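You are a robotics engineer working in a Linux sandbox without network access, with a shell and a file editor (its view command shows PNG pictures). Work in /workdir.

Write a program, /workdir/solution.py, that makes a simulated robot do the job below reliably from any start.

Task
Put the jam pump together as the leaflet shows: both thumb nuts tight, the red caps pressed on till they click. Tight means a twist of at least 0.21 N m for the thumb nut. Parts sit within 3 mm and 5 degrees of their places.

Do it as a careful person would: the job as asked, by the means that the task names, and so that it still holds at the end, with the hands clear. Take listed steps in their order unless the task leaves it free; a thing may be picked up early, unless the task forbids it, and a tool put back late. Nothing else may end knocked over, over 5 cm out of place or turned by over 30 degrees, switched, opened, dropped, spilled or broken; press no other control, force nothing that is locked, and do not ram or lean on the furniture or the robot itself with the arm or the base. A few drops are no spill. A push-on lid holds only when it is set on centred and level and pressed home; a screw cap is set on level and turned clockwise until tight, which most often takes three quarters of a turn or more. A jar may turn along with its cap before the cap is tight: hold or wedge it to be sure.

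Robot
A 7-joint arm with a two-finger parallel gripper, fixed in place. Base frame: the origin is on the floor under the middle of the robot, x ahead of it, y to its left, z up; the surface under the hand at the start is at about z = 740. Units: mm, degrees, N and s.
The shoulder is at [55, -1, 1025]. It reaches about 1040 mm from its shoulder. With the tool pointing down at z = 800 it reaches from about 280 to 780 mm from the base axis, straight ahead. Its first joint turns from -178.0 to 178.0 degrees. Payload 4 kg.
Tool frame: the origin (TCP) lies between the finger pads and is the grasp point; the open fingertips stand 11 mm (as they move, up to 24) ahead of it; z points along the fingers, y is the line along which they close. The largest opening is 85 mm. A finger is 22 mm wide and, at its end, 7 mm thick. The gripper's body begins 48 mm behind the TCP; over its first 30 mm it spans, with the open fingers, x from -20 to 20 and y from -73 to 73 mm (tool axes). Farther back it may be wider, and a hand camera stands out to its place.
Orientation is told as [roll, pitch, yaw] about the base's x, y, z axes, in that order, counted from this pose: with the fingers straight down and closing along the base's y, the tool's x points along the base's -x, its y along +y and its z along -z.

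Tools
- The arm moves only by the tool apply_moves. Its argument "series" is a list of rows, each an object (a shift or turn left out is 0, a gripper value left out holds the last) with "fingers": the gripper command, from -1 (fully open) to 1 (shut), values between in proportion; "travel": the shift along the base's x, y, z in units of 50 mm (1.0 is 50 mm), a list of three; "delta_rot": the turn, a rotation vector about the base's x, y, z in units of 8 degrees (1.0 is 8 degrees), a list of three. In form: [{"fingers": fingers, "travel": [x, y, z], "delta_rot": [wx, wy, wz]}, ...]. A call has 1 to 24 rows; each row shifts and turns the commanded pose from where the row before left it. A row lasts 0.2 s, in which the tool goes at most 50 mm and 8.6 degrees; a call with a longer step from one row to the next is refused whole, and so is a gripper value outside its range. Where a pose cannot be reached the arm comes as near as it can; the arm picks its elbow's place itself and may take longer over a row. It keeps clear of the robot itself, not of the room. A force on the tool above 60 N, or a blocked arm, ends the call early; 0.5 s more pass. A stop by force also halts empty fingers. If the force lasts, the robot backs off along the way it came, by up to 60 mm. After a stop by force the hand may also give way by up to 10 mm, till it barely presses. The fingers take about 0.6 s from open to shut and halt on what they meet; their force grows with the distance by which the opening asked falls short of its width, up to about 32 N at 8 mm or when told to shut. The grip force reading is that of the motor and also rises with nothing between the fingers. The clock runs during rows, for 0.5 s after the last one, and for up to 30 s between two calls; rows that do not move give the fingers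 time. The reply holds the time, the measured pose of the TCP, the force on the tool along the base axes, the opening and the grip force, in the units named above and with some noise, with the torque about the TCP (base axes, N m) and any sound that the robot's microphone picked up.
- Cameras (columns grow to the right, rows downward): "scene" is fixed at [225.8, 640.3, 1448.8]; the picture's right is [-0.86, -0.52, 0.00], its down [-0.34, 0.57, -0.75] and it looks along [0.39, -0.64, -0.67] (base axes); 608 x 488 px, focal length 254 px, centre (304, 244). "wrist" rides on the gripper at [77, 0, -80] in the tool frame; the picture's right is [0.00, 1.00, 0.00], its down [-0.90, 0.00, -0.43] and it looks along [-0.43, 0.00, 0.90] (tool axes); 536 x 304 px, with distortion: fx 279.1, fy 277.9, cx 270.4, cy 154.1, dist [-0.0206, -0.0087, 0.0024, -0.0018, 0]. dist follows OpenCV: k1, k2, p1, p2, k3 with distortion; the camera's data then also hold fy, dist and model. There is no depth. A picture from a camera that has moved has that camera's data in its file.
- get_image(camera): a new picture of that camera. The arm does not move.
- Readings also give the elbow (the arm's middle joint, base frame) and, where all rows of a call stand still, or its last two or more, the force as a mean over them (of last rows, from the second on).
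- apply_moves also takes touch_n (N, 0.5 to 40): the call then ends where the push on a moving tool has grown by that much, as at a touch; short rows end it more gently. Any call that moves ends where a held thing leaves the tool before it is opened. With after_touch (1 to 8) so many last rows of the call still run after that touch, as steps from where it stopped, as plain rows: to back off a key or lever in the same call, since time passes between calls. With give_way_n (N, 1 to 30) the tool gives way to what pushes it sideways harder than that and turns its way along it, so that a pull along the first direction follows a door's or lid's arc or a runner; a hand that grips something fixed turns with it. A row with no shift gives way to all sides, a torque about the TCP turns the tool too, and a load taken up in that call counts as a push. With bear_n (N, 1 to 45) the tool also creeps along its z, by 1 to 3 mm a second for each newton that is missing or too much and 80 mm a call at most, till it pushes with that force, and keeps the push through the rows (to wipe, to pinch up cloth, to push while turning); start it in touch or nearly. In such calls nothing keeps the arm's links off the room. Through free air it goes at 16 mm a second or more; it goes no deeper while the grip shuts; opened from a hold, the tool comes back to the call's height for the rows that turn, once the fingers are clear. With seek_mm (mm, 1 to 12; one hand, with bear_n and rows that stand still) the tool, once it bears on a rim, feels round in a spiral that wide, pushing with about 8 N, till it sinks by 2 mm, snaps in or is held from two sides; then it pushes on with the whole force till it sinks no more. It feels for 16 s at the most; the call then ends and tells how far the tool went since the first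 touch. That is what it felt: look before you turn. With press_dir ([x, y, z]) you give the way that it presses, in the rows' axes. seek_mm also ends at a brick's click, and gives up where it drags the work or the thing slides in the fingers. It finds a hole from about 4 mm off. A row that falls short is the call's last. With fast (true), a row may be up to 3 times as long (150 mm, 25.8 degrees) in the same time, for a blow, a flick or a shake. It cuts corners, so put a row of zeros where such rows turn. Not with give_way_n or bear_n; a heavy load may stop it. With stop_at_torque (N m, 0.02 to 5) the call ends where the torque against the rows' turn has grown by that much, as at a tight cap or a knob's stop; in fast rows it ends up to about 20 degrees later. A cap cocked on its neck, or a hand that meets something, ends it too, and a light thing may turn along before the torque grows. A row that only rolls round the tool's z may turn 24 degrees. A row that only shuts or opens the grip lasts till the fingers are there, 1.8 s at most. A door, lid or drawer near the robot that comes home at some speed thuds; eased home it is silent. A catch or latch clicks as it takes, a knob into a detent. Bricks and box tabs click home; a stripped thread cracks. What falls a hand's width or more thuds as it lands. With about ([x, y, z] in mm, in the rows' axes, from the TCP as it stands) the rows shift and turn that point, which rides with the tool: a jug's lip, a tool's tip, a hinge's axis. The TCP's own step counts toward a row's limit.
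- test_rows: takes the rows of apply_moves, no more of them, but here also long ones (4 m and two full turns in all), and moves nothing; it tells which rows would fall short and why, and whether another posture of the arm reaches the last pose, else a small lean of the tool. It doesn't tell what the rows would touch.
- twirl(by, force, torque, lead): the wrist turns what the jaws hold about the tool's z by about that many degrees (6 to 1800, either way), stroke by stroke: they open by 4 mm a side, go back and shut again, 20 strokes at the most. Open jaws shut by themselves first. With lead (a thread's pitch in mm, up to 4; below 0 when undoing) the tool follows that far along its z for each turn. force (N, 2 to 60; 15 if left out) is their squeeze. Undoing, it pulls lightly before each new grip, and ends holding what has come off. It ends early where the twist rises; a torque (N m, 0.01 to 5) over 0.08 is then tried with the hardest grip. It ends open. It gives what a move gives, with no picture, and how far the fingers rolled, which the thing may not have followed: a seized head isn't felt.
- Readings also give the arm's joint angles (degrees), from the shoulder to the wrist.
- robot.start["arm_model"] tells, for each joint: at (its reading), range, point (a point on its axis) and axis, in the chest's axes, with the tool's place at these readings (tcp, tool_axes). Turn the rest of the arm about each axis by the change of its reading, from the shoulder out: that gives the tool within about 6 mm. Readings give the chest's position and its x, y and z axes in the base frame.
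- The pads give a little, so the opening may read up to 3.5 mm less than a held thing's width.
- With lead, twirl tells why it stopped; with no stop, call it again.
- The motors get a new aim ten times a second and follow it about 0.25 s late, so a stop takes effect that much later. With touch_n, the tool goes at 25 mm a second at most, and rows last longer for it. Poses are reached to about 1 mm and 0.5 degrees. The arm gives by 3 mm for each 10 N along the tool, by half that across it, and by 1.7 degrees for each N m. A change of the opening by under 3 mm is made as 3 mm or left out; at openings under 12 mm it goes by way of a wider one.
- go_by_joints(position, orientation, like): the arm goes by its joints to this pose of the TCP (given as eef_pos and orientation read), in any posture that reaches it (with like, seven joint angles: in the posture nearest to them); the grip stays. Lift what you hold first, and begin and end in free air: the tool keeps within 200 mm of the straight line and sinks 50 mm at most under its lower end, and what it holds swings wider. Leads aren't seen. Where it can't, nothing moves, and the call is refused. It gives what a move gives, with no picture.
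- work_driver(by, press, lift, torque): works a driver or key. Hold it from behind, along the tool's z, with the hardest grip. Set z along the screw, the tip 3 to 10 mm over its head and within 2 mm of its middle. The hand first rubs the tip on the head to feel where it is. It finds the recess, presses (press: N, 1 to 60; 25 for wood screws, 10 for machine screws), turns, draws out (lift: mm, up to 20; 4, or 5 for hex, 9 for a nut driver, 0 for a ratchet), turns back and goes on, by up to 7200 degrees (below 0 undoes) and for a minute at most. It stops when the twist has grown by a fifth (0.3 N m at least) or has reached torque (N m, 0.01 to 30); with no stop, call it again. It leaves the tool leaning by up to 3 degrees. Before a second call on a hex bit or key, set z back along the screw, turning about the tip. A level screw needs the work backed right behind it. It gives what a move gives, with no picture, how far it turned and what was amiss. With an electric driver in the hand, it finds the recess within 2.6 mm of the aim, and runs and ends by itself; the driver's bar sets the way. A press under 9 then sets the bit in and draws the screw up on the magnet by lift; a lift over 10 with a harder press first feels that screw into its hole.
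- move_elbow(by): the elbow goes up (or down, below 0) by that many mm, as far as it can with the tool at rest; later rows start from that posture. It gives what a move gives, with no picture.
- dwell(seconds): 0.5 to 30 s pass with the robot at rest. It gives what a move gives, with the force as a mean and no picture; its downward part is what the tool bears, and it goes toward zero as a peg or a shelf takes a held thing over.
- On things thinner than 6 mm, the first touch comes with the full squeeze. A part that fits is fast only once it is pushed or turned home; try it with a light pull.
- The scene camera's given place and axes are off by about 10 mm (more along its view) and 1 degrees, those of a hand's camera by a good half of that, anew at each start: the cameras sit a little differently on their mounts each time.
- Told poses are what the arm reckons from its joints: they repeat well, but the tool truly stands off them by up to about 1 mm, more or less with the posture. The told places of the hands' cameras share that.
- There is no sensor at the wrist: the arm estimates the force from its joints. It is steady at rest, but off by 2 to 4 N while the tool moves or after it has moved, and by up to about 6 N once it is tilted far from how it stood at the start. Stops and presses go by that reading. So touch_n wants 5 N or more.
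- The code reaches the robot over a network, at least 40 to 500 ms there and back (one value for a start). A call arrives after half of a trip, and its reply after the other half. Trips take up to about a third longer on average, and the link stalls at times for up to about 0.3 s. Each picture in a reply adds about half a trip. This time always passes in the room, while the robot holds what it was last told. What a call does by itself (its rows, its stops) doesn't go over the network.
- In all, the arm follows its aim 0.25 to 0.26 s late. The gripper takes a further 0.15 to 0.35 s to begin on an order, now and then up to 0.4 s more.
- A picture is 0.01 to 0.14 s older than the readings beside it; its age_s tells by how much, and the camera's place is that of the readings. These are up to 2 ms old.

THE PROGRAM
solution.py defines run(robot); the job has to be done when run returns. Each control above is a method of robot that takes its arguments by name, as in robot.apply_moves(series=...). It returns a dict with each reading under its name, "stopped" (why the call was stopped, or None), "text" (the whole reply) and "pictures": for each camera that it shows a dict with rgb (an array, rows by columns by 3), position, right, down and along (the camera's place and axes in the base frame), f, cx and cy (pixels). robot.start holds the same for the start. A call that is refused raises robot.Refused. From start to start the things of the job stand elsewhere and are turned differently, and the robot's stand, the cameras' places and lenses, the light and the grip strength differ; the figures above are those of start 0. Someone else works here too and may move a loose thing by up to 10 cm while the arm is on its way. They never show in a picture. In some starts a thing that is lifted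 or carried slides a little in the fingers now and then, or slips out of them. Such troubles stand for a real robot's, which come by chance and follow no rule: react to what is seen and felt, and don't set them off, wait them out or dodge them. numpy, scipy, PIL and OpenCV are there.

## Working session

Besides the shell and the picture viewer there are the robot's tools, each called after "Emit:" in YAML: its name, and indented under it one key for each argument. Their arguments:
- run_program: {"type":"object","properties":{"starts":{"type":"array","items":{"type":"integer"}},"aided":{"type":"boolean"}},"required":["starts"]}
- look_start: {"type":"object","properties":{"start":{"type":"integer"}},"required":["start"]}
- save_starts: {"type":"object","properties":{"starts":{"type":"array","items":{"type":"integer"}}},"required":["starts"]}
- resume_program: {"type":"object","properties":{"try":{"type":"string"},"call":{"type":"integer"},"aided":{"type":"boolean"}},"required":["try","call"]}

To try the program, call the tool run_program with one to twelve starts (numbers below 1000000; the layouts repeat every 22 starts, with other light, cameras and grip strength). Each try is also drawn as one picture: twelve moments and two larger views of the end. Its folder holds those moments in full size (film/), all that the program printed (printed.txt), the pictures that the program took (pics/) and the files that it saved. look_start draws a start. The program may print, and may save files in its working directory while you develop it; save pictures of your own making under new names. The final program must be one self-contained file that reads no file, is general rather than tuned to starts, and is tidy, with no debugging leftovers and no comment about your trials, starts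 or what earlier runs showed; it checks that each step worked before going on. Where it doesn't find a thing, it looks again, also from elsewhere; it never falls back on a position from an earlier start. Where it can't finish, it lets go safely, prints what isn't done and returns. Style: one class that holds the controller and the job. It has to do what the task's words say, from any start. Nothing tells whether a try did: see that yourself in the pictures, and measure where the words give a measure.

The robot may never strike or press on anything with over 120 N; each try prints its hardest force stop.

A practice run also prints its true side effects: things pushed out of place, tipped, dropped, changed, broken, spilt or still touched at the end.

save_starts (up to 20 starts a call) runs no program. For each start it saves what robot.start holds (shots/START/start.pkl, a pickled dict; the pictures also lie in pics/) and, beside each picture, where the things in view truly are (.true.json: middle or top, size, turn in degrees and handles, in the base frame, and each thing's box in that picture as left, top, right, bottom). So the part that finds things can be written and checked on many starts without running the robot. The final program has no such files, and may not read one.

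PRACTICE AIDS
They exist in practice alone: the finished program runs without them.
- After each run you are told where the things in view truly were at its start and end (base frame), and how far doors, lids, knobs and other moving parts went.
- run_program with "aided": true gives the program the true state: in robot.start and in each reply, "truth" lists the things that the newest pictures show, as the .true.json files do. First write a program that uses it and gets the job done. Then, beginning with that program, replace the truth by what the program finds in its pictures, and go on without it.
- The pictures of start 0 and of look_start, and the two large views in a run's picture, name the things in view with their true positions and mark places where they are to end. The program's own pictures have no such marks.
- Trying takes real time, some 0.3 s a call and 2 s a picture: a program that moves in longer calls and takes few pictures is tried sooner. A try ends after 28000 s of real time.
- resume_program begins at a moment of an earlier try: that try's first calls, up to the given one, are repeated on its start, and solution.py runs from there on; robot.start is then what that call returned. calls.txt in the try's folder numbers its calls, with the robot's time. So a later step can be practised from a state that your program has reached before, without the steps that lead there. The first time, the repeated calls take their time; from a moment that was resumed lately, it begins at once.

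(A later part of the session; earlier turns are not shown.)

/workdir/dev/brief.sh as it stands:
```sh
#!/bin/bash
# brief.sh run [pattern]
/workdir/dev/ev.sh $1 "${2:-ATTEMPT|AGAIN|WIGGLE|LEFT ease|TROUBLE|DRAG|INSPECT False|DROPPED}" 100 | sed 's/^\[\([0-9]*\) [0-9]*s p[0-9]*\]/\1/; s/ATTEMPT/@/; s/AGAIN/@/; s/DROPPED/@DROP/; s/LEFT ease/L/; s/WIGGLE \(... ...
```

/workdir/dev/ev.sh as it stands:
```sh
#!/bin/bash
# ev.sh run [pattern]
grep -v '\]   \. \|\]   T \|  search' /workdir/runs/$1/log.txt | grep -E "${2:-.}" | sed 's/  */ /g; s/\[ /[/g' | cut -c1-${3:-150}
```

Emit:
run_program:
  starts: [67,48,5,41,10,33,39,29]
  aided: true

```text
start 67: the program ran to its end; ended at 1310 s after 764 calls; force stops 0; side effects: none; picture: runs/018_start67/film.png
truly, at the start (base frame, mm): seat plate middle [676.0, -200.0, 759.0], turned -90.0 degrees; clamp plate middle [764.0, -200.0, 759.0], turned -90.0 degrees; yoke bar middle [799.0, -476.0, 750.0], turned 37.0 degrees; check valve middle [750.0, 94.0, 754.0], turned -101.0 degrees; cylinder middle [454.0, -171.0, 775.0], turned -155.0 degrees; piston middle [662.0, 135.0, 802.0], turned -84.0 degrees; check valve middle [451.0, -46.0, 754.0], turned -102.0 degrees; cylinder middle [758.0, -10.0, 775.0], turned -110.0 degrees; piston middle [668.0, 75.0, 802.0], turned -84.0 degrees; check valve middle [485.0, -232.0, 754.0], turned 147.0 degrees; cylinder middle [811.0, 73.0, 775.0], turned 77.0 degrees; piston middle [674.0, 16.0, 802.0], turned -84.0 degrees; rod cap middle [438.0, -501.0, 748.0], turned 43.0 degrees; rod cap middle [621.0, -551.0, 748.0], turned -135.0 degrees; rod cap middle [688.0, -337.0, 748.0], turned 0.0 degrees; thumb nut middle [394.0, -357.0, 750.0],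 turned -18.0 degrees
truly, at the end (base frame, mm): seat plate middle [575.0, -199.0, 791.0], turned -90.0 degrees; clamp plate middle [575.0, -199.0, 861.0], turned -90.0 degrees; yoke bar middle [576.0, -200.0, 896.0], turned -90.0 degrees; cylinder middle [576.0, -150.0, 821.0], turned -155.0 degrees; cylinder middle [576.0, -200.0, 821.0], turned -95.0 degrees; cylinder middle [576.0, -249.0, 821.0], turned 1.0 degrees; rod cap middle [575.0, -200.0, 911.0], turned 73.0 degrees; rod cap middle [576.0, -250.0, 911.0], turned -125.0 degrees; rod cap middle [575.0, -150.0, 911.0], turned 15.0 degrees; thumb nut middle [575.0, -102.0, 876.0], turned -15.0 degrees; thumb nut middle [575.0, -298.0, 876.0], turned -57.0 degrees; plate rest middle [720.0, -200.0, 747.0], turned -90.0 degrees; parts board middle [663.0, -445.0, 743.0], turned -91.0 degrees; leaflet middle [924.0, -200.0, 873.0], turned -90.0 degrees
rod cap: the part is not seen in its place
The jam pump is together, the nuts are tight and the caps have clicked.
real 1778 cpu 81 pics 148 {'go_by_joints': 22, 'apply_moves': 1448, 'get_image': 152} 12:41:44

start 48: the program ran to its end; ended at 1198 s after 644 calls; force stops 0; side effects: none; picture: runs/018_start48/film.png
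truly, at the start (base frame, mm): seat plate middle [619.0, 69.0, 759.0], turned -88.0 degrees; clamp plate middle [707.0, 72.0, 759.0], turned -88.0 degrees; yoke bar middle [711.0, -268.0, 750.0], turned 0.0 degrees; check valve middle [699.0, 306.0, 754.0], turned -4.0 degrees; cylinder middle [702.0, 230.0, 775.0], turned 151.0 degrees; piston middle [631.0, 360.0, 802.0], turned -90.0 degrees; check valve middle [351.0, 339.0, 754.0], turned -102.0 degrees; cylinder middle [542.0, 191.0, 778.0], turned -115.0 degrees; piston middle [631.0, 300.0, 802.0], turned -90.0 degrees; check valve middle [788.0, 327.0, 754.0], turned 110.0 degrees; cylinder middle [304.0, 220.0, 775.0], turned -69.0 degrees; piston middle [631.0, 240.0, 802.0], turned -90.0 degrees; rod cap middle [550.0, -135.0, 754.0], turned -10.0 degrees; rod cap middle [313.0, -55.0, 748.0], turned 158.0 degrees; rod cap middle [600.0, -92.0, 748.0], turned 128.0 degrees; thumb nut middle [411.0, 109.0, 750.0], turned 150.0 degrees
truly, at the end (base frame, mm): seat plate middle [526.0, 50.0, 791.0], turned -90.0 degrees; clamp plate middle [525.0, 50.0, 861.0], turned -90.0 degrees; yoke bar middle [526.0, 50.0, 896.0], turned 90.0 degrees; cylinder middle [526.0, 50.0, 821.0], turned -180.0 degrees; cylinder middle [526.0, 0.0, 821.0], turned -90.0 degrees; cylinder middle [526.0, 100.0, 821.0], turned -69.0 degrees; rod cap middle [525.0, 0.0, 912.0], turned 6.0 degrees; rod cap middle [526.0, 100.0, 912.0], turned -172.0 degrees; rod cap middle [526.0, 50.0, 911.0], turned 143.0 degrees; thumb nut middle [525.0, 148.0, 876.0], turned 124.0 degrees; thumb nut middle [525.0, -48.0, 876.0], turned -63.0 degrees; plate rest middle [663.0, 71.0, 747.0], turned -88.0 degrees; parts board middle [591.0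, -207.0, 743.0], turned -96.0 degrees; leaflet middle [874.0, 50.0, 873.0], turned -90.0 degrees; peg board middle [565.0, 300.0, 752.0], turned -90.0 degrees
The jam pump is together, the nuts are tight and the caps have clicked.
real 1686 cpu 100 pics 140 {'go_by_joints': 19, 'apply_moves': 1336, 'get_image': 149} 12:41:26

start 5: the program ran to its end; ended at 1263 s after 746 calls; force stops 0; side effects: none; picture: runs/018_start5/film.png
truly, at the start (base frame, mm): seat plate middle [668.0, -76.0, 759.0], turned -90.0 degrees; clamp plate middle [756.0, -75.0, 759.0], turned -90.0 degrees; yoke bar middle [486.0, -448.0, 749.0], turned -133.0 degrees; check valve middle [449.0, 86.0, 754.0], turned 161.0 degrees; cylinder middle [411.0, -41.0, 775.0], turned -68.0 degrees; piston middle [681.0, 210.0, 802.0], turned -90.0 degrees; check valve middle [767.0, 87.0, 754.0], turned 123.0 degrees; cylinder middle [403.0, 266.0, 775.0], turned 94.0 degrees; piston middle [681.0, 150.0, 802.0], turned -90.0 degrees; check valve middle [753.0, 245.0, 754.0], turned 116.0 degrees; cylinder middle [481.0, -15.0, 775.0], turned 176.0 degrees; piston middle [681.0, 90.0, 802.0], turned -90.0 degrees; rod cap middle [628.0, -459.0, 748.0], turned 63.0 degrees; rod cap middle [740.0, -275.0, 748.0], turned 111.0 degrees; rod cap middle [473.0, -92.0, 748.0], turned -65.0 degrees; thumb nut middle [417.0, -191.0, 750.0], turned -10.0 degrees
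truly, at the end (base frame, mm): seat plate middle [576.0, -99.0, 791.0], turned -90.0 degrees; clamp plate middle [575.0, -99.0, 861.0], turned -90.0 degrees; yoke bar middle [576.0, -99.0, 896.0], turned -90.0 degrees; cylinder middle [576.0, -99.0, 821.0], turned -67.0 degrees; cylinder middle [576.0, -148.0, 821.0], turned -86.0 degrees; cylinder middle [576.0, -49.0, 821.0], turned 161.0 degrees; rod cap middle [575.0, -149.0, 911.0], turned 94.0 degrees; rod cap middle [576.0, -100.0, 912.0], turned 126.0 degrees; rod cap middle [575.0, -49.0, 911.0], turned -65.0 degrees; thumb nut middle [575.0, -198.0, 876.0], turned -48.0 degrees; thumb nut middle [575.0, -2.0, 876.0], turned -30.0 degrees; plate rest middle [712.0, -76.0, 747.0], turned -90.0 degrees; parts board middle [594.0, -331.0, 743.0], turned -95.0 degrees; leaflet middle [915.0, -76.0, 873.0], turned -91.0 degrees; peg board middle [615.0, 150.0, 752.0], turned -90.0 degrees
cylinder: the part slipped out of the fingers
The jam pump is together, the nuts are tight and the caps have clicked.
real 1695 cpu 87 pics 154 {'go_by_joints': 24, 'apply_moves': 1363, 'get_image': 149} 12:41:46

start 41: the program ran to its end; ended at 1321 s after 744 calls; force stops 0; side effects: none; picture: runs/018_start41/film.png
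truly, at the start (base frame, mm): seat plate middle [407.0, -549.0, 759.0], turned -135.0 degrees; clamp plate middle [469.0, -611.0, 759.0], turned -135.0 degrees; yoke bar middle [99.0, -830.0, 746.0], turned 166.0 degrees; check valve middle [284.0, -303.0, 754.0], turned -14.0 degrees; cylinder middle [588.0, -457.0, 775.0], turned 80.0 degrees; piston middle [622.0, -320.0, 802.0], turned -149.0 degrees; check valve middle [542.0, -238.0, 760.0], turned 44.0 degrees; cylinder middle [631.0, -187.0, 757.0], turned 121.0 degrees; piston middle [570.0, -351.0, 802.0], turned -149.0 degrees; check valve middle [635.0, -408.0, 754.0], turned -119.0 degrees; cylinder middle [715.0, -442.0, 775.0], turned -49.0 degrees; piston middle [519.0, -382.0, 802.0], turned -149.0 degrees; rod cap middle [296.0, -599.0, 749.0], turned 45.0 degrees; rod cap middle [255.0, -487.0, 751.0], turned 87.0 degrees; rod cap middle [67.0, -666.0, 751.0], turned 170.0 degrees; thumb nut middle [88.0, -502.0, 750.0], turned -37.0 degrees
truly, at the end (base frame, mm): seat plate middle [335.0, -477.0, 791.0], turned -135.0 degrees; clamp plate middle [335.0, -478.0, 861.0], turned -135.0 degrees; yoke bar middle [335.0, -479.0, 896.0], turned -136.0 degrees; cylinder middle [371.0, -442.0, 821.0], turned 66.0 degrees; cylinder middle [335.0, -478.0, 821.0], turned 0.0 degrees; cylinder middle [298.0, -513.0, 821.0], turned -110.0 degrees; rod cap middle [335.0, -478.0, 911.0], turned 65.0 degrees; rod cap middle [371.0, -442.0, 911.0], turned -178.0 degrees; rod cap middle [299.0, -513.0, 911.0], turned -135.0 degrees; thumb nut middle [266.0, -547.0, 876.0], turned -53.0 degrees; thumb nut middle [405.0, -408.0, 876.0], turned 53.0 degrees; plate rest middle [438.0, -580.0, 747.0], turned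 -135.0 degrees; parts board middle [181.0, -713.0, 743.0], turned -139.0 degrees; leaflet middle [582.0, -724.0, 873.0], turned -135.0 degrees
cylinder: the part is no longer where it was
cylinder: the part does not go in
piston: the part does not go in
yoke bar: the part is not seen in its place
The jam pump is together, the nuts are tight and the caps have clicked.
real 1849 cpu 111 pics 165 {'go_by_joints': 19, 'apply_moves': 1477, 'get_image': 164} 12:41:46

start 10: the program ran to its end; ended at 1182 s after 676 calls; force stops 0; side effects: none; picture: runs/018_start10/film.png
truly, at the start (base frame, mm): seat plate middle [398.0, -565.0, 759.0], turned -139.0 degrees; clamp plate middle [455.0, -631.0, 759.0], turned -139.0 degrees; yoke bar middle [-10.0, -717.0, 746.0], turned -108.0 degrees; check valve middle [712.0, -444.0, 754.0], turned -127.0 degrees; cylinder middle [398.0, -185.0, 775.0], turned 127.0 degrees; piston middle [630.0, -333.0, 802.0], turned -135.0 degrees; check valve middle [469.0, -94.0, 754.0], turned -19.0 degrees; cylinder middle [430.0, -382.0, 781.0], turned 131.0 degrees; piston middle [588.0, -376.0, 802.0], turned -135.0 degrees; check valve middle [559.0, -482.0, 754.0], turned -50.0 degrees; cylinder middle [361.0, -333.0, 775.0], turned -59.0 degrees; piston middle [545.0, -418.0, 802.0], turned -135.0 degrees; rod cap middle [273.0, -402.0, 748.0], turned 124.0 degrees; rod cap middle [318.0, -830.0, 748.0], turned -170.0 degrees; rod cap middle [237.0, -422.0, 748.0], turned 174.0 degrees; thumb nut middle [141.0, -590.0, 756.0], turned 82.0 degrees
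truly, at the end (base frame, mm): seat plate middle [336.0, -478.0, 791.0], turned -135.0 degrees; clamp plate middle [336.0, -478.0, 861.0], turned -135.0 degrees; yoke bar middle [336.0, -478.0, 896.0], turned -135.0 degrees; cylinder middle [301.0, -515.0, 821.0], turned 96.0 degrees; cylinder middle [336.0, -478.0, 821.0], turned 117.0 degrees; cylinder middle [372.0, -442.0, 821.0], turned -29.0 degrees; rod cap middle [371.0, -442.0, 912.0], turned 140.0 degrees; rod cap middle [301.0, -514.0, 911.0], turned -143.0 degrees; rod cap middle [335.0, -479.0, 911.0], turned 174.0 degrees; thumb nut middle [405.0, -408.0, 876.0], turned 67.0 degrees; thumb nut middle [266.0, -547.0, 876.0], turned -75.0 degrees; plate rest middle [426.0, -598.0, 747.0], turned -139.0 degrees; parts board middle [190.0, -663.0, 743.0], turned -140.0 degrees; leaflet middle [582.0, -724.0, 873.0], turned -135.0 degrees; peg board middle [541.0, -329.0, 752.0], turned -135.0 degrees
The jam pump is together, the nuts are tight and the caps have clicked.
real 1654 cpu 80 pics 138 {'go_by_joints': 22, 'apply_moves': 1340, 'get_image': 142} 12:41:26

start 33: the program ran to its end; ended at 1254 s after 683 calls; force stops 0; side effects: none; picture: runs/018_start33/film.png
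truly, at the start (base frame, mm): seat plate middle [478.0, -478.0, 759.0], turned -135.0 degrees; clamp plate middle [540.0, -540.0, 759.0], turned -135.0 degrees; yoke bar middle [201.0, -515.0, 749.0], turned 33.0 degrees; check valve middle [528.0, -116.0, 754.0], turned -150.0 degrees; cylinder middle [564.0, -27.0, 775.0], turned -25.0 degrees; piston middle [701.0, -262.0, 802.0], turned -135.0 degrees; check valve middle [652.0, -108.0, 754.0], turned 52.0 degrees; cylinder middle [808.0, -355.0, 775.0], turned 84.0 degrees; piston middle [658.0, -305.0, 802.0], turned -135.0 degrees; check valve middle [432.0, -270.0, 754.0], turned 25.0 degrees; cylinder middle [484.0, -188.0, 758.0], turned 37.0 degrees; piston middle [616.0, -347.0, 802.0], turned -135.0 degrees; rod cap middle [334.0, -353.0, 748.0], turned 25.0 degrees; rod cap middle [241.0, -339.0, 748.0], turned 175.0 degrees; rod cap middle [299.0, -556.0, 754.0], turned -44.0 degrees; thumb nut middle [356.0, -558.0, 750.0], turned -48.0 degrees
truly, at the end (base frame, mm): seat plate middle [406.0, -407.0, 791.0], turned -135.0 degrees; clamp plate middle [406.0, -406.0, 861.0], turned -135.0 degrees; yoke bar middle [407.0, -407.0, 896.0], turned 45.0 degrees; cylinder middle [406.0, -406.0, 821.0], turned -70.0 degrees; cylinder middle [370.0, -442.0, 821.0], turned 114.0 degrees; cylinder middle [441.0, -371.0, 821.0], turned 66.0 degrees; rod cap middle [441.0, -371.0, 911.0], turned 44.0 degrees; rod cap middle [407.0, -407.0, 911.0], turned -175.0 degrees; rod cap middle [371.0, -442.0, 911.0], turned -29.0 degrees; thumb nut middle [476.0, -337.0, 876.0], turned -56.0 degrees; thumb nut middle [337.0, -476.0, 876.0], turned -26.0 degrees; plate rest middle [509.0, -509.0, 747.0], turned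 -135.0 degrees; parts board middle [264.0, -621.0, 743.0], turned -135.0 degrees; leaflet middle [653.0, -653.0, 873.0], turned -135.0 degrees; peg board middle [612.0, -258.0, 752.0], turned -135.0 degrees
piston: the part does not go in
The jam pump is together, the nuts are tight and the caps have clicked.
real 1693 cpu 95 pics 149 {'go_by_joints': 22, 'apply_moves': 1334, 'get_image': 160} 12:41:26

start 39: the program ran to its end; ended at 1037 s after 625 calls; force stops 0; side effects: none; picture: runs/018_start39/film.png
truly, at the start (base frame, mm): seat plate middle [690.0, -115.0, 759.0], turned -92.0 degrees; clamp plate middle [770.0, -108.0, 759.0], turned -86.0 degrees; yoke bar middle [612.0, -414.0, 751.0], turned -88.0 degrees; check valve middle [669.0, 277.0, 754.0], turned 24.0 degrees; cylinder middle [481.0, 132.0, 775.0], turned -127.0 degrees; piston middle [681.0, 210.0, 802.0], turned -90.0 degrees; check valve middle [542.0, 286.0, 754.0], turned -103.0 degrees; cylinder middle [650.0, 15.0, 757.0], turned -2.0 degrees; piston middle [681.0, 150.0, 802.0], turned -90.0 degrees; check valve middle [845.0, 203.0, 754.0], turned 44.0 degrees; cylinder middle [407.0, 10.0, 775.0], turned 136.0 degrees; piston middle [681.0, 90.0, 802.0], turned -90.0 degrees; rod cap middle [468.0, -117.0, 748.0], turned 130.0 degrees; rod cap middle [484.0, -205.0, 748.0], turned -163.0 degrees; rod cap middle [788.0, -393.0, 748.0], turned -42.0 degrees; thumb nut middle [683.0, -265.0, 750.0], turned 118.0 degrees
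truly, at the end (base frame, mm): seat plate middle [575.0, -100.0, 791.0], turned -90.0 degrees; clamp plate middle [575.0, -100.0, 861.0], turned -90.0 degrees; yoke bar middle [576.0, -101.0, 896.0], turned -89.0 degrees; cylinder middle [575.0, -150.0, 821.0], turned -111.0 degrees; cylinder middle [574.0, -100.0, 821.0], turned -135.0 degrees; cylinder middle [576.0, -51.0, 821.0], turned 136.0 degrees; rod cap middle [575.0, -51.0, 911.0], turned 145.0 degrees; rod cap middle [575.0, -100.0, 911.0], turned -148.0 degrees; rod cap middle [576.0, -150.0, 911.0], turned -28.0 degrees; thumb nut middle [575.0, -198.0, 876.0], turned 93.0 degrees; thumb nut middle [575.0, -2.0, 876.0], turned 176.0 degrees; plate rest middle [726.0, -111.0, 747.0], turned -86.0 degrees; parts board middle [508.0, -336.0, 743.0], turned -85.0 degrees; leaflet middle [924.0, -100.0, 873.0], turned -90.0 degrees; peg board middle [615.0, 150.0, 752.0], turned -90.0 degrees
The jam pump is together, the nuts are tight and the caps have clicked.
real 1448 cpu 92 pics 135 {'go_by_joints': 23, 'apply_moves': 1129, 'get_image': 125} 12:41:26

start 29: the program ran to its end; ended at 1115 s after 663 calls; force stops 0; side effects: none; picture: runs/018_start29/film.png
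truly, at the start (base frame, mm): seat plate middle [560.0, -396.0, 759.0], turned -131.0 degrees; clamp plate middle [626.0, -454.0, 759.0], turned -131.0 degrees; yoke bar middle [163.0, -378.0, 746.0], turned -125.0 degrees; check valve middle [401.0, -306.0, 754.0], turned 83.0 degrees; cylinder middle [723.0, -34.0, 775.0], turned -5.0 degrees; piston middle [771.0, -192.0, 802.0], turned -135.0 degrees; check valve middle [810.0, -267.0, 754.0], turned 14.0 degrees; cylinder middle [549.0, -32.0, 775.0], turned 0.0 degrees; piston middle [729.0, -234.0, 802.0], turned -135.0 degrees; check valve middle [702.0, -196.0, 760.0], turned -32.0 degrees; cylinder middle [454.0, -176.0, 775.0], turned -143.0 degrees; piston middle [687.0, -277.0, 802.0], turned -135.0 degrees; rod cap middle [388.0, -371.0, 754.0], turned 14.0 degrees; thumb nut middle [155.0, -565.0, 750.0], turned -33.0 degrees; thumb nut middle [373.0, -257.0, 750.0], turned 133.0 degrees; peg board middle [682.0, -188.0, 752.0], turned -135.0 degrees
truly, at the end (base frame, mm): seat plate middle [477.0, -336.0, 791.0], turned -135.0 degrees; clamp plate middle [477.0, -336.0, 861.0], turned -135.0 degrees; yoke bar middle [478.0, -336.0, 896.0], turned -135.0 degrees; cylinder middle [441.0, -371.0, 821.0], turned -49.0 degrees; cylinder middle [477.0, -335.0, 821.0], turned -30.0 degrees; cylinder middle [514.0, -300.0, 821.0], turned -158.0 degrees; rod cap middle [513.0, -300.0, 911.0], turned 19.0 degrees; rod cap middle [441.0, -372.0, 911.0], turned 12.0 degrees; rod cap middle [477.0, -336.0, 911.0], turned -79.0 degrees; thumb nut middle [408.0, -405.0, 876.0], turned -40.0 degrees; thumb nut middle [547.0, -267.0, 876.0], turned 108.0 degrees; plate rest middle [593.0, -425.0, 747.0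], turned -131.0 degrees; parts board middle [352.0, -537.0, 743.0], turned -122.0 degrees; leaflet middle [724.0, -583.0, 873.0], turned -135.0 degrees; peg board middle [682.0, -188.0, 752.0], turned -135.0 degrees
The jam pump is together, the nuts are tight and the caps have clicked.
real 1496 cpu 90 pics 142 {'go_by_joints': 18, 'apply_moves': 1175, 'get_image': 134} 12:41:45
```

```bash
cd /workdir; cp -r src /tmp/src_018; for s in 67 48 5 41 10 33 39 29; do echo "== $s"; dev/brief.sh 018_start$s; done
```

```text
== 67
251 clamp plate 270 W1.4 125.7 s0.0 272 W1.9 123.5 s2.0
722 rod cap 743 TROUBLE the part is not seen in its place

== 48
270 clamp plate 289 W1.4 118.4 s0.5 290 L 2.2

== 5
121 cylinder 125 NOT cylinde
178 cylinder 191 TROUBLE the part slipped out of the fingers
194 cylinder 221 W1.4 49.1 s0.3 222 L 3.1
272 piston 291 W1.4 60.7 s0.1 292 L 1.8

== 41
136 cylinder 142 TROUBLE the part is no longer where it was
142 cylinder 161 L 3.8 162 L 3.2 168 L 3.4 169 L 3.6 174 W1.4 50.0 s-0.1 175 L 3.3 176 L 3.0 184 W1.4 55.4 s0.8 186 W1.9 55.0 s0.0 188 W2.4 54.8 s0.1 189 L 7.7 190 TROUBLE the part does not go in
289 piston 306 W1.4 65.7 s0.2 308 W1.9 65.5 s0.2 310 W2.4 65.5 s0.1 311 L 6.7 317 W1.4 63.7 s0.2 318 L 4.6 319 L 4.3 326 L 4.4 327 L 3.5 332 W1.4 62.4 s0.2 333 L 3.6 334 L 3.2 334 TROUBLE the part does not go in
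361 clamp plate 377 W1.4 123.8 s1.8
590 yoke bar 602 L 1.8 614 TROUBLE the part is not seen in its place

== 10
254 clamp plate 273 W1.4 147.7 s1.8
640 rod cap 657 L 2.3 

== 33
176 piston 196 W1.4 62.2 s0.2 197 L 3.5 198 L 3.7 205 L 4.1 206 L 3.6 214 W1.4 62.5 s0.2 215 L 3.2 216 L 2.9 222 W1.4 63.1 s0.2 223 L 4.0 224 L 3.8 224 TROUBLE the part does not go in
595 rod cap 600 NOT rod

== 39
261 clamp plate 280 W1.4 119.2 s0.8 281 L 2.6

== 29
44 @ seat plate 64 W1.4 124.1 s2.0
252 piston 269 W1.4 63.4 s0.2 270 L 3.9 271 L 5.0
283 clamp plate 304 W1.4 124.5 s0.0 306 W1.9 123.7 s0.6 308 W2.4 123.4 s0.2 309 L 5.9
553 rod cap 569 L 1.6
```

```bash
cd /workdir; dev/ev.sh 018_start41 "." 170 | awk -F'[[ ]' '($2>=142 && $2<=215) || ($2>=289 && $2<=362) || ($2>=590 && $2<=640)'
```

```text
[142 267s p47] SEEN no ERR [0.29 0.72 1.71] tilt 90 yaw 121.0
[142 267s p47] TROUBLE the part is no longer where it was
[142 267s p47] ATTEMPT cylinder
[146 274s p49] INSPECT True cylinde [631.4 -186.47 758.71] ax90.0 h31.2 q0.36L ERR [0.4 0.53 1.71] tilt 90 yaw 121.0
[146 274s p49] PLAN cylinder 0s cost 5.7 grip [34.83 0. 44.4 ] pitch -50 drop 1 span 36 q [-38. 52. -0. 98. -74. 39. 133.]
[148 279s p50] SEEN [0.5 0.5 0. ] ERR [0.4 0.53 1.71] tilt 90 yaw 121.0
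[152 284s p51] GRIP 0 d [0.08 0.19 0.07] rot [-0. 0. -0.] q [0.06] ERR [-0.04 -0.17 1.73] tilt 90 yaw 121.0
[156 294s p52] GRIP 3 d [-8.1 -0.01 4.97] rot [-0. -11.67 -0. ] q [0.04] ERR [-2.56 0.63 2.22] tilt 180 yaw -30.0
[161 299s p52] LEFT ease 3.8
[162 301s p52] LEFT ease 3.2
[164 302s p53] GRIP 3 d [-0.42 -0.04 1.08] rot [-0. -1.38 -0. ] q [0.14] ERR [-2.25 0.88 2.12] tilt 172 yaw -30.0
[168 306s p53] LEFT ease 3.4
[169 307s p53] LEFT ease 3.6
[171 308s p54] GRIP 3 d [0.18 -0.02 -0.17] rot [-0. 0.33 -0. ] q [0.18] ERR [-2.83 1.56 2.12] tilt 171 yaw -31.0
[174 316s p54] WIGGLE 1.4 at 50.0 sank -0.1
[175 317s p54] LEFT ease 3.3
[176 318s p54] LEFT ease 3.0
[178 319s p55] GRIP 3 d [0.1 -0.02 -0.11] rot [0. 0.19 0. ] q [0.17] ERR [-2.62 1.47 1.5 ] tilt 171 yaw -30.0
[184 329s p55] WIGGLE 1.4 at 55.4 sank 0.8
[186 336s p55] WIGGLE 1.9 at 55.0 sank 0.0
[188 342s p55] WIGGLE 2.4 at 54.8 sank 0.1
[189 344s p55] LEFT ease 7.7
[190 345s p55] TROUBLE the part does not go in
[192 351s p56] GRIP 3 d [0.16 0.07 -1.14] rot [-0. 1.09 0. ] q [0.09] ERR [-1.58 -1.29 1.7 ] tilt 169 yaw 31.0
[195 355s p56] LEFT 6.5 of 21.0
[197 357s p56] ATTEMPT cylinder
[201 364s p58] INSPECT True cylinde [419.83 -95.84 774.46] ax0.0 h0.0 q0.58L ERR [-0.17 0.16 -0.54] tilt 180 yaw 31.0
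[201 364s p58] PLAN cylinder 0s cost 1.1 grip [-0. 0. 62.98] pitch 0 drop 1 span 36 q [-15. 31. -0. 119. -0. 30. 45.]
[203 368s p59] SEEN [0.5 0. 0. ] ERR [-0.17 0.16 -0.54] tilt 180 yaw 31.0
[207 373s p60] GRIP 0 d [0.27 0.07 0. ] rot [-0. -0. 0.] q [0.31] ERR [0.22 0.12 -0.54] tilt 180 yaw 31.0
[210 380s p61] GRIP 3 d [-0.5 -0.03 -0.36] rot [-0. -0.6 0. ] q [0.35] ERR [0.07 0.19 0.02] tilt 180 yaw 1.0
[289 501s p84] CHECK piston [334.8 -477.99 854.21] ax0.0 h-135.0 q0.10L [1.48 0.1 0. ] ERR [-0.2 0.01 0.21] tilt 0 yaw -178.0
[289 501s p84] ATTEMPT piston
[293 508s p86] INSPECT True piston [621.78 -320.4 802.21] ax0.0 h-149.0 q0.33L ERR [-0.22 -0.4 0.21] tilt 0 yaw -149.0
[293 508s p86] PLAN piston 0s cost 0.2 grip [-0. 0. 97.3] pitch 0 drop 1 span 11 q [-30. 56. -0. 53. -0. 70. 61.]
[295 514s p87] SEEN [-0.5 0. 0. ] ERR [-0.22 -0.4 0.21] tilt 0 yaw -149.0
[299 518s p88] GRIP 0 d [-0.59 -0.17 0. ] rot [0. -0. 0.] q [0.13] ERR [-0.43 -0.14 -0.79] tilt 1 yaw -149.0
[302 524s p89] GRIP 3 d [5.37 -0.06 -7.82] rot [-0. 3.89 0. ] q [0.19] ERR [0.82 -0.03 7.1 ] tilt 0 yaw 180.0
[306 535s p89] WIGGLE 1.4 at 65.7 sank 0.2
[308 542s p89] WIGGLE 1.9 at 65.5 sank 0.2
[310 549s p89] WIGGLE 2.4 at 65.5 sank 0.1
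[311 550s p89] LEFT ease 6.7
[314 554s p90] GRIP 3 d [2.22 -0.03 1.55] rot [-0. 1.68 0. ] q [0.28] ERR [0.25 1.03 5.51] tilt 1 yaw -180.0
[317 564s p90] WIGGLE 1.4 at 63.7 sank 0.2
[318 565s p90] LEFT ease 4.6
[319 568s p90] LEFT ease 4.3
[321 569s p91] GRIP 3 d [2.46 -0.11 0.94] rot [-0. 1.83 0. ] q [0.27] ERR [0.81 0.2 3.75] tilt 1 yaw -180.0
[326 576s p91] LEFT ease 4.4
[327 579s p91] LEFT ease 3.5
[329 580s p92] GRIP 3 d [-0.26 0.1 0.16] rot [0. -0.23 -0. ] q [0.31] ERR [0.56 0.31 4.29] tilt 2 yaw -180.0
[332 590s p92] WIGGLE 1.4 at 62.4 sank 0.2
[333 591s p92] LEFT ease 3.6
[334 594s p92] LEFT ease 3.2
[334 594s p92] TROUBLE the part does not go in
[336 598s p93] GRIP 3 d [1.7 0.14 -1.64] rot [0. 1.43 -0. ] q [0.34] ERR [0.94 -0.43 4.86] tilt 1 yaw 145.0
[339 602s p93] LEFT 7.7 of 21.0
[341 604s p93] ATTEMPT piston
[345 612s p95] INSPECT True piston [263.56 -250.06 796.21] ax0.0 h-0.0 q0.44L ERR [0.56 -0.06 -0.79] tilt 0 yaw 145.0
[345 612s p95] PLAN piston 0s cost 1.2 grip [-0. 0. 97.3] pitch 0 drop 1 span 11 q [-51. 22. -0. 126. 0. 31. -69.]
[347 617s p96] SEEN [0. 0.5 0. ] ERR [0.56 -0.06 -0.79] tilt 0 yaw 145.0
[351 622s p97] GRIP 0 d [-0.91 0.01 0. ] rot [0. 0. 0.] q [0.25] ERR [0.05 0.6 -0.78] tilt 0 yaw 145.0
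[354 627s p98] GRIP 3 d [0.51 -0.03 0.08] rot [0. 0.35 -0. ] q [0.16] ERR [1.3 0.38 -0.07] tilt 1 yaw 129.0
[361 639s p100] CHECK piston [298.83 -512.92 854.21] ax0.0 h-135.0 q0.09L [1.62 -0.64 0. ] ERR [-0.17 0.08 0.21] tilt 0 yaw 129.0
[361 639s p100] ATTEMPT clamp plate
[590 1076s p128] ATTEMPT yoke bar
[594 1083s p130] INSPECT True yoke ba [99.39 -829.91 745.96] ax0.0 h166.1 q0.49L ERR [0.39 0.09 -0.04] tilt 0 yaw 166.0
[594 1083s p130] PLAN yoke bar 0s cost 17.4 grip [-3. 0. 31.13] pitch 30 drop 1 span 42 q [-97. 78. -0. 25. -27. 60. 63.]
[596 1088s p131] SEEN [0. 0. 0.] ERR [0.39 0.09 -0.04] tilt 0 yaw 166.0
[601 1094s p132] GRIP 0 d [1.22 -0.1 0.71] rot [0. 0. 0.] q [0.24] ERR [0.63 0.29 -0.02] tilt 0 yaw 136.0
[602 1096s p132] LEFT ease 1.8
[604 1100s p133] GRIP 3 d [-0.02 0.02 0.1 ] rot [0. 0.35 -0. ] q [0.14] ERR [-0.04 0.87 -0.82] tilt 0 yaw -135.0
[614 1110s p135] CHECK yoke ba [335.59 -477.75 895.96] ax0.0 h-135.0 q0.50L [0.76 0.49 0. ] ERR [0.59 0.25 -0.04] tilt 0 yaw -135.0
[614 1110s p135] TROUBLE the part is not seen in its place
[614 1110s p135] ATTEMPT yoke bar
[618 1116s p137] INSPECT True yoke ba [335.66 -477.94 895.96] ax0.0 h-135.0 q0.51L ERR [0.66 0.06 -0.04] tilt 0 yaw -135.0
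[621 1123s p139] CHECK yoke ba [335.66 -478.03 895.96] ax0.0 h-135.0 q0.49L [0.91 0.74 0. ] ERR [0.66 -0.03 -0.04] tilt 0 yaw -135.0
[621 1123s p139] ATTEMPT rod cap
[625 1132s p141] INSPECT True rod cap [255.79 -486.97 751.5 ] ax22.3 h150.0 q0.50f ERR [0.79 0.03 0.5 ] tilt 23 yaw 87.0
[625 1132s p141] PLAN rod cap 3s cost 5.7 grip [1.42 0. 31.27] pitch -10 drop 2 span 18 q [-83. 44. -0. 112. -73. 25. -13.]
[627 1141s p142] SEEN [0. -0.5 0. ] ERR [0.79 0.03 0.5 ] tilt 23 yaw 87.0
[631 1146s p143] GRIP 0 d [-0.75 -0.07 0.31] rot [-0. 0.01 -0. ] q [-0.09] ERR [1.47 0.72 -0.68] tilt 18 yaw 89.0
[634 1152s p144] GRIP 3 d [0.06 0.12 0.18] rot [-0. 0.01 0. ] q [0.08] ERR [0.19 0.77 -0.68] tilt 5 yaw -179.0
```

```bash
cd /workdir; dev/ev.sh 018_start33 "." 170 | awk -F'[[ ]' '($2>=176 && $2<=255) || ($2>=595 && $2<=615)'; dev/ev.sh 018_start67 "." 170 | awk -F'[[ ]' '($2>=722)'
```

```text
[176 329s p58] CHECK cylinde [370.74 -442.65 820.46] ax0.0 h-135.0 q0.44L [1.13 0.51 0. ] ERR [-0.26 0.35 -0.54] tilt 0 yaw 114.0
[176 329s p58] ATTEMPT piston
[180 337s p60] INSPECT True piston [616.79 -346.93 802.21] ax0.0 h-0.0 q0.30L ERR [0.79 0.07 0.21] tilt 0 yaw -135.0
[180 337s p60] PLAN piston 0s cost 0.2 grip [-0. 0. 86.3] pitch 0 drop 1 span 11 q [-32. 59. -0. 51. -0. 71. 92.]
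[182 343s p61] SEEN [-1. -0.5 0. ] ERR [0.79 0.07 0.21] tilt 0 yaw -135.0
[187 349s p62] GRIP 0 d [-0.33 0.1 0. ] rot [-0. -0. -0.] q [0.15] ERR [-0.38 -0.74 -0.79] tilt 0 yaw -135.0
[190 354s p63] GRIP 3 d [2.72 -0.08 -4.07] rot [0. 2.24 -0. ] q [0.2] ERR [0.02 -0.36 3.54] tilt 0 yaw -150.0
[196 367s p63] WIGGLE 1.4 at 62.2 sank 0.2
[197 368s p63] LEFT ease 3.5
[198 372s p63] LEFT ease 3.7
[200 373s p64] GRIP 3 d [0.27 0.01 -0.25] rot [-0. -0.25 -0. ] q [0.18] ERR [0.47 0.27 3.68] tilt 2 yaw -150.0
[205 380s p64] LEFT ease 4.1
[206 384s p64] LEFT ease 3.6
[208 385s p65] GRIP 3 d [0.26 0. -0.49] rot [0. -0.24 0. ] q [0.23] ERR [1.06 0.56 4.86] tilt 2 yaw -150.0
[214 398s p65] WIGGLE 1.4 at 62.5 sank 0.2
[215 399s p65] LEFT ease 3.2
[216 402s p65] LEFT ease 2.9
[218 403s p66] GRIP 3 d [0.04 0.01 -0.47] rot [0. 0.01 0. ] q [0.21] ERR [0.66 1.24 5.13] tilt 2 yaw -150.0
[222 415s p66] WIGGLE 1.4 at 63.1 sank 0.2
[223 416s p66] LEFT ease 4.0
[224 419s p66] LEFT ease 3.8
[224 419s p66] TROUBLE the part does not go in
[226 423s p67] GRIP 3 d [-0.03 -0.01 0.18] rot [-0. -0.5 0. ] q [0.3] ERR [1.22 0.53 4.24] tilt 2 yaw -155.0
[229 428s p67] LEFT 6.8 of 21.0
[231 430s p67] ATTEMPT piston
[235 438s p69] INSPECT True piston [390.72 -125.74 796.21] ax0.0 h-0.0 q0.45L ERR [-0.28 0.26 -0.79] tilt 0 yaw -155.0
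[235 438s p69] PLAN piston 0s cost 1.2 grip [-0. 0. 97.3] pitch 0 drop 1 span 11 q [-21. 25. -0. 121. -0. 34. -39.]
[237 443s p70] SEEN [-0.5 0.5 0. ] ERR [-0.28 0.26 -0.79] tilt 0 yaw -155.0
[241 448s p71] GRIP 0 d [-0.85 -0.03 -0. ] rot [-0. 0. -0.] q [0.24] ERR [-0.33 1.25 -0.79] tilt 0 yaw -155.0
[244 454s p72] GRIP 3 d [0.51 0.01 0.37] rot [-0. 0.35 -0. ] q [0.14] ERR [0.19 0.17 -0.75] tilt 0 yaw 175.0
[251 465s p74] CHECK piston [442.15 -370.34 854.21] ax0.0 h-135.0 q0.08L [-0.49 -0.14 0. ] ERR [0.15 0.66 0.21] tilt 0 yaw 175.0
[251 465s p74] ATTEMPT piston
[255 473s p76] INSPECT True piston [658.77 -304.6 802.21] ax0.0 h-135.0 q0.27L ERR [0.77 0.4 0.21] tilt 0 yaw -135.0
[255 473s p76] PLAN piston 0s cost 0.3 grip [-0. 0. 86.3] pitch 0 drop 1 span 11 q [-27. 61. -0. 44. 0. 74. -33.]
[595 1098s p130] PRESS True
[595 1098s p130] ATTEMPT rod cap
[600 1110s p132] INSPECT False rod cap [240.78 -338.57 748.01] ax0.0 h-0.0 q0.66L ERR [-54.22 79.43 0.01] tilt 0 yaw 170.0
[610 1130s p137] INSPECT True rod cap [295.3 -418.55 748.01] ax0.0 h-0.0 q0.58L ERR [0.3 -0.55 0.01] tilt 0 yaw 170.0
[610 1130s p137] PLAN rod cap 0s cost 3.0 grip [1.42 0. 29.27] pitch -10 drop 2 span 18 q [-67. 42. -0. 105. -18. 31. -97.]
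[613 1140s p138] SEEN [0. 0.5 0. ] ERR [0.3 -0.55 0.01] tilt 0 yaw 170.0
[722 1245s p137] PRESS True
[722 1245s p137] ATTEMPT rod cap
[726 1252s p139] INSPECT True rod cap [620.5 -551.05 747.91] ax0.0 h-0.0 q0.57L ERR [-0.5 -0.05 -0.09] tilt 0 yaw -135.0
[726 1252s p139] PLAN rod cap 0s cost 3.1 grip [-5.8 0. 28.9] pitch 20 drop 2 span 18 q [-44. 67. -0. 47. 0. 46. -1.]
[728 1256s p140] SEEN [0. 0. 0.] ERR [-0.5 -0.05 -0.09] tilt 0 yaw -135.0
[732 1261s p141] GRIP 0 d [0.43 0.04 0.16] rot [-0. -0. -0.] q [-0.07] ERR [0.43 -0.74 -1.09] tilt 0 yaw -135.0
[735 1267s p142] GRIP 3 d [-5.27 0.01 9.32] rot [-0. -8.04 -0. ] q [0.06] ERR [-0.58 -0. -12.13] tilt 0 yaw -120.0
[743 1276s p144] CHECK rod cap [575.97 -249.37 909.91] ax0.0 h-90.0 q0.26L [-0.11 1.13 0. ] ERR [-0.03 0.63 -2.09] tilt 0 yaw -125.0
[743 1276s p144] TROUBLE the part is not seen in its place
[743 1276s p144] ATTEMPT rod cap
[747 1281s p146] INSPECT True rod cap [575.88 -249.4 911.88] ax1.3 h-90.0 q0.37f ERR [-0.12 0.6 -0.12] tilt 0 yaw -125.0
[750 1287s p148] CHECK rod cap [576.03 -249.51 911.88] ax1.3 h-90.6 q0.37f [0.05 1.01 1.97] ERR [0.03 0.49 -0.12] tilt 0 yaw -125.0
[754 1295s p148] LEFT 5.4 of 12.0
[763 1308s p148] PRESS True
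```

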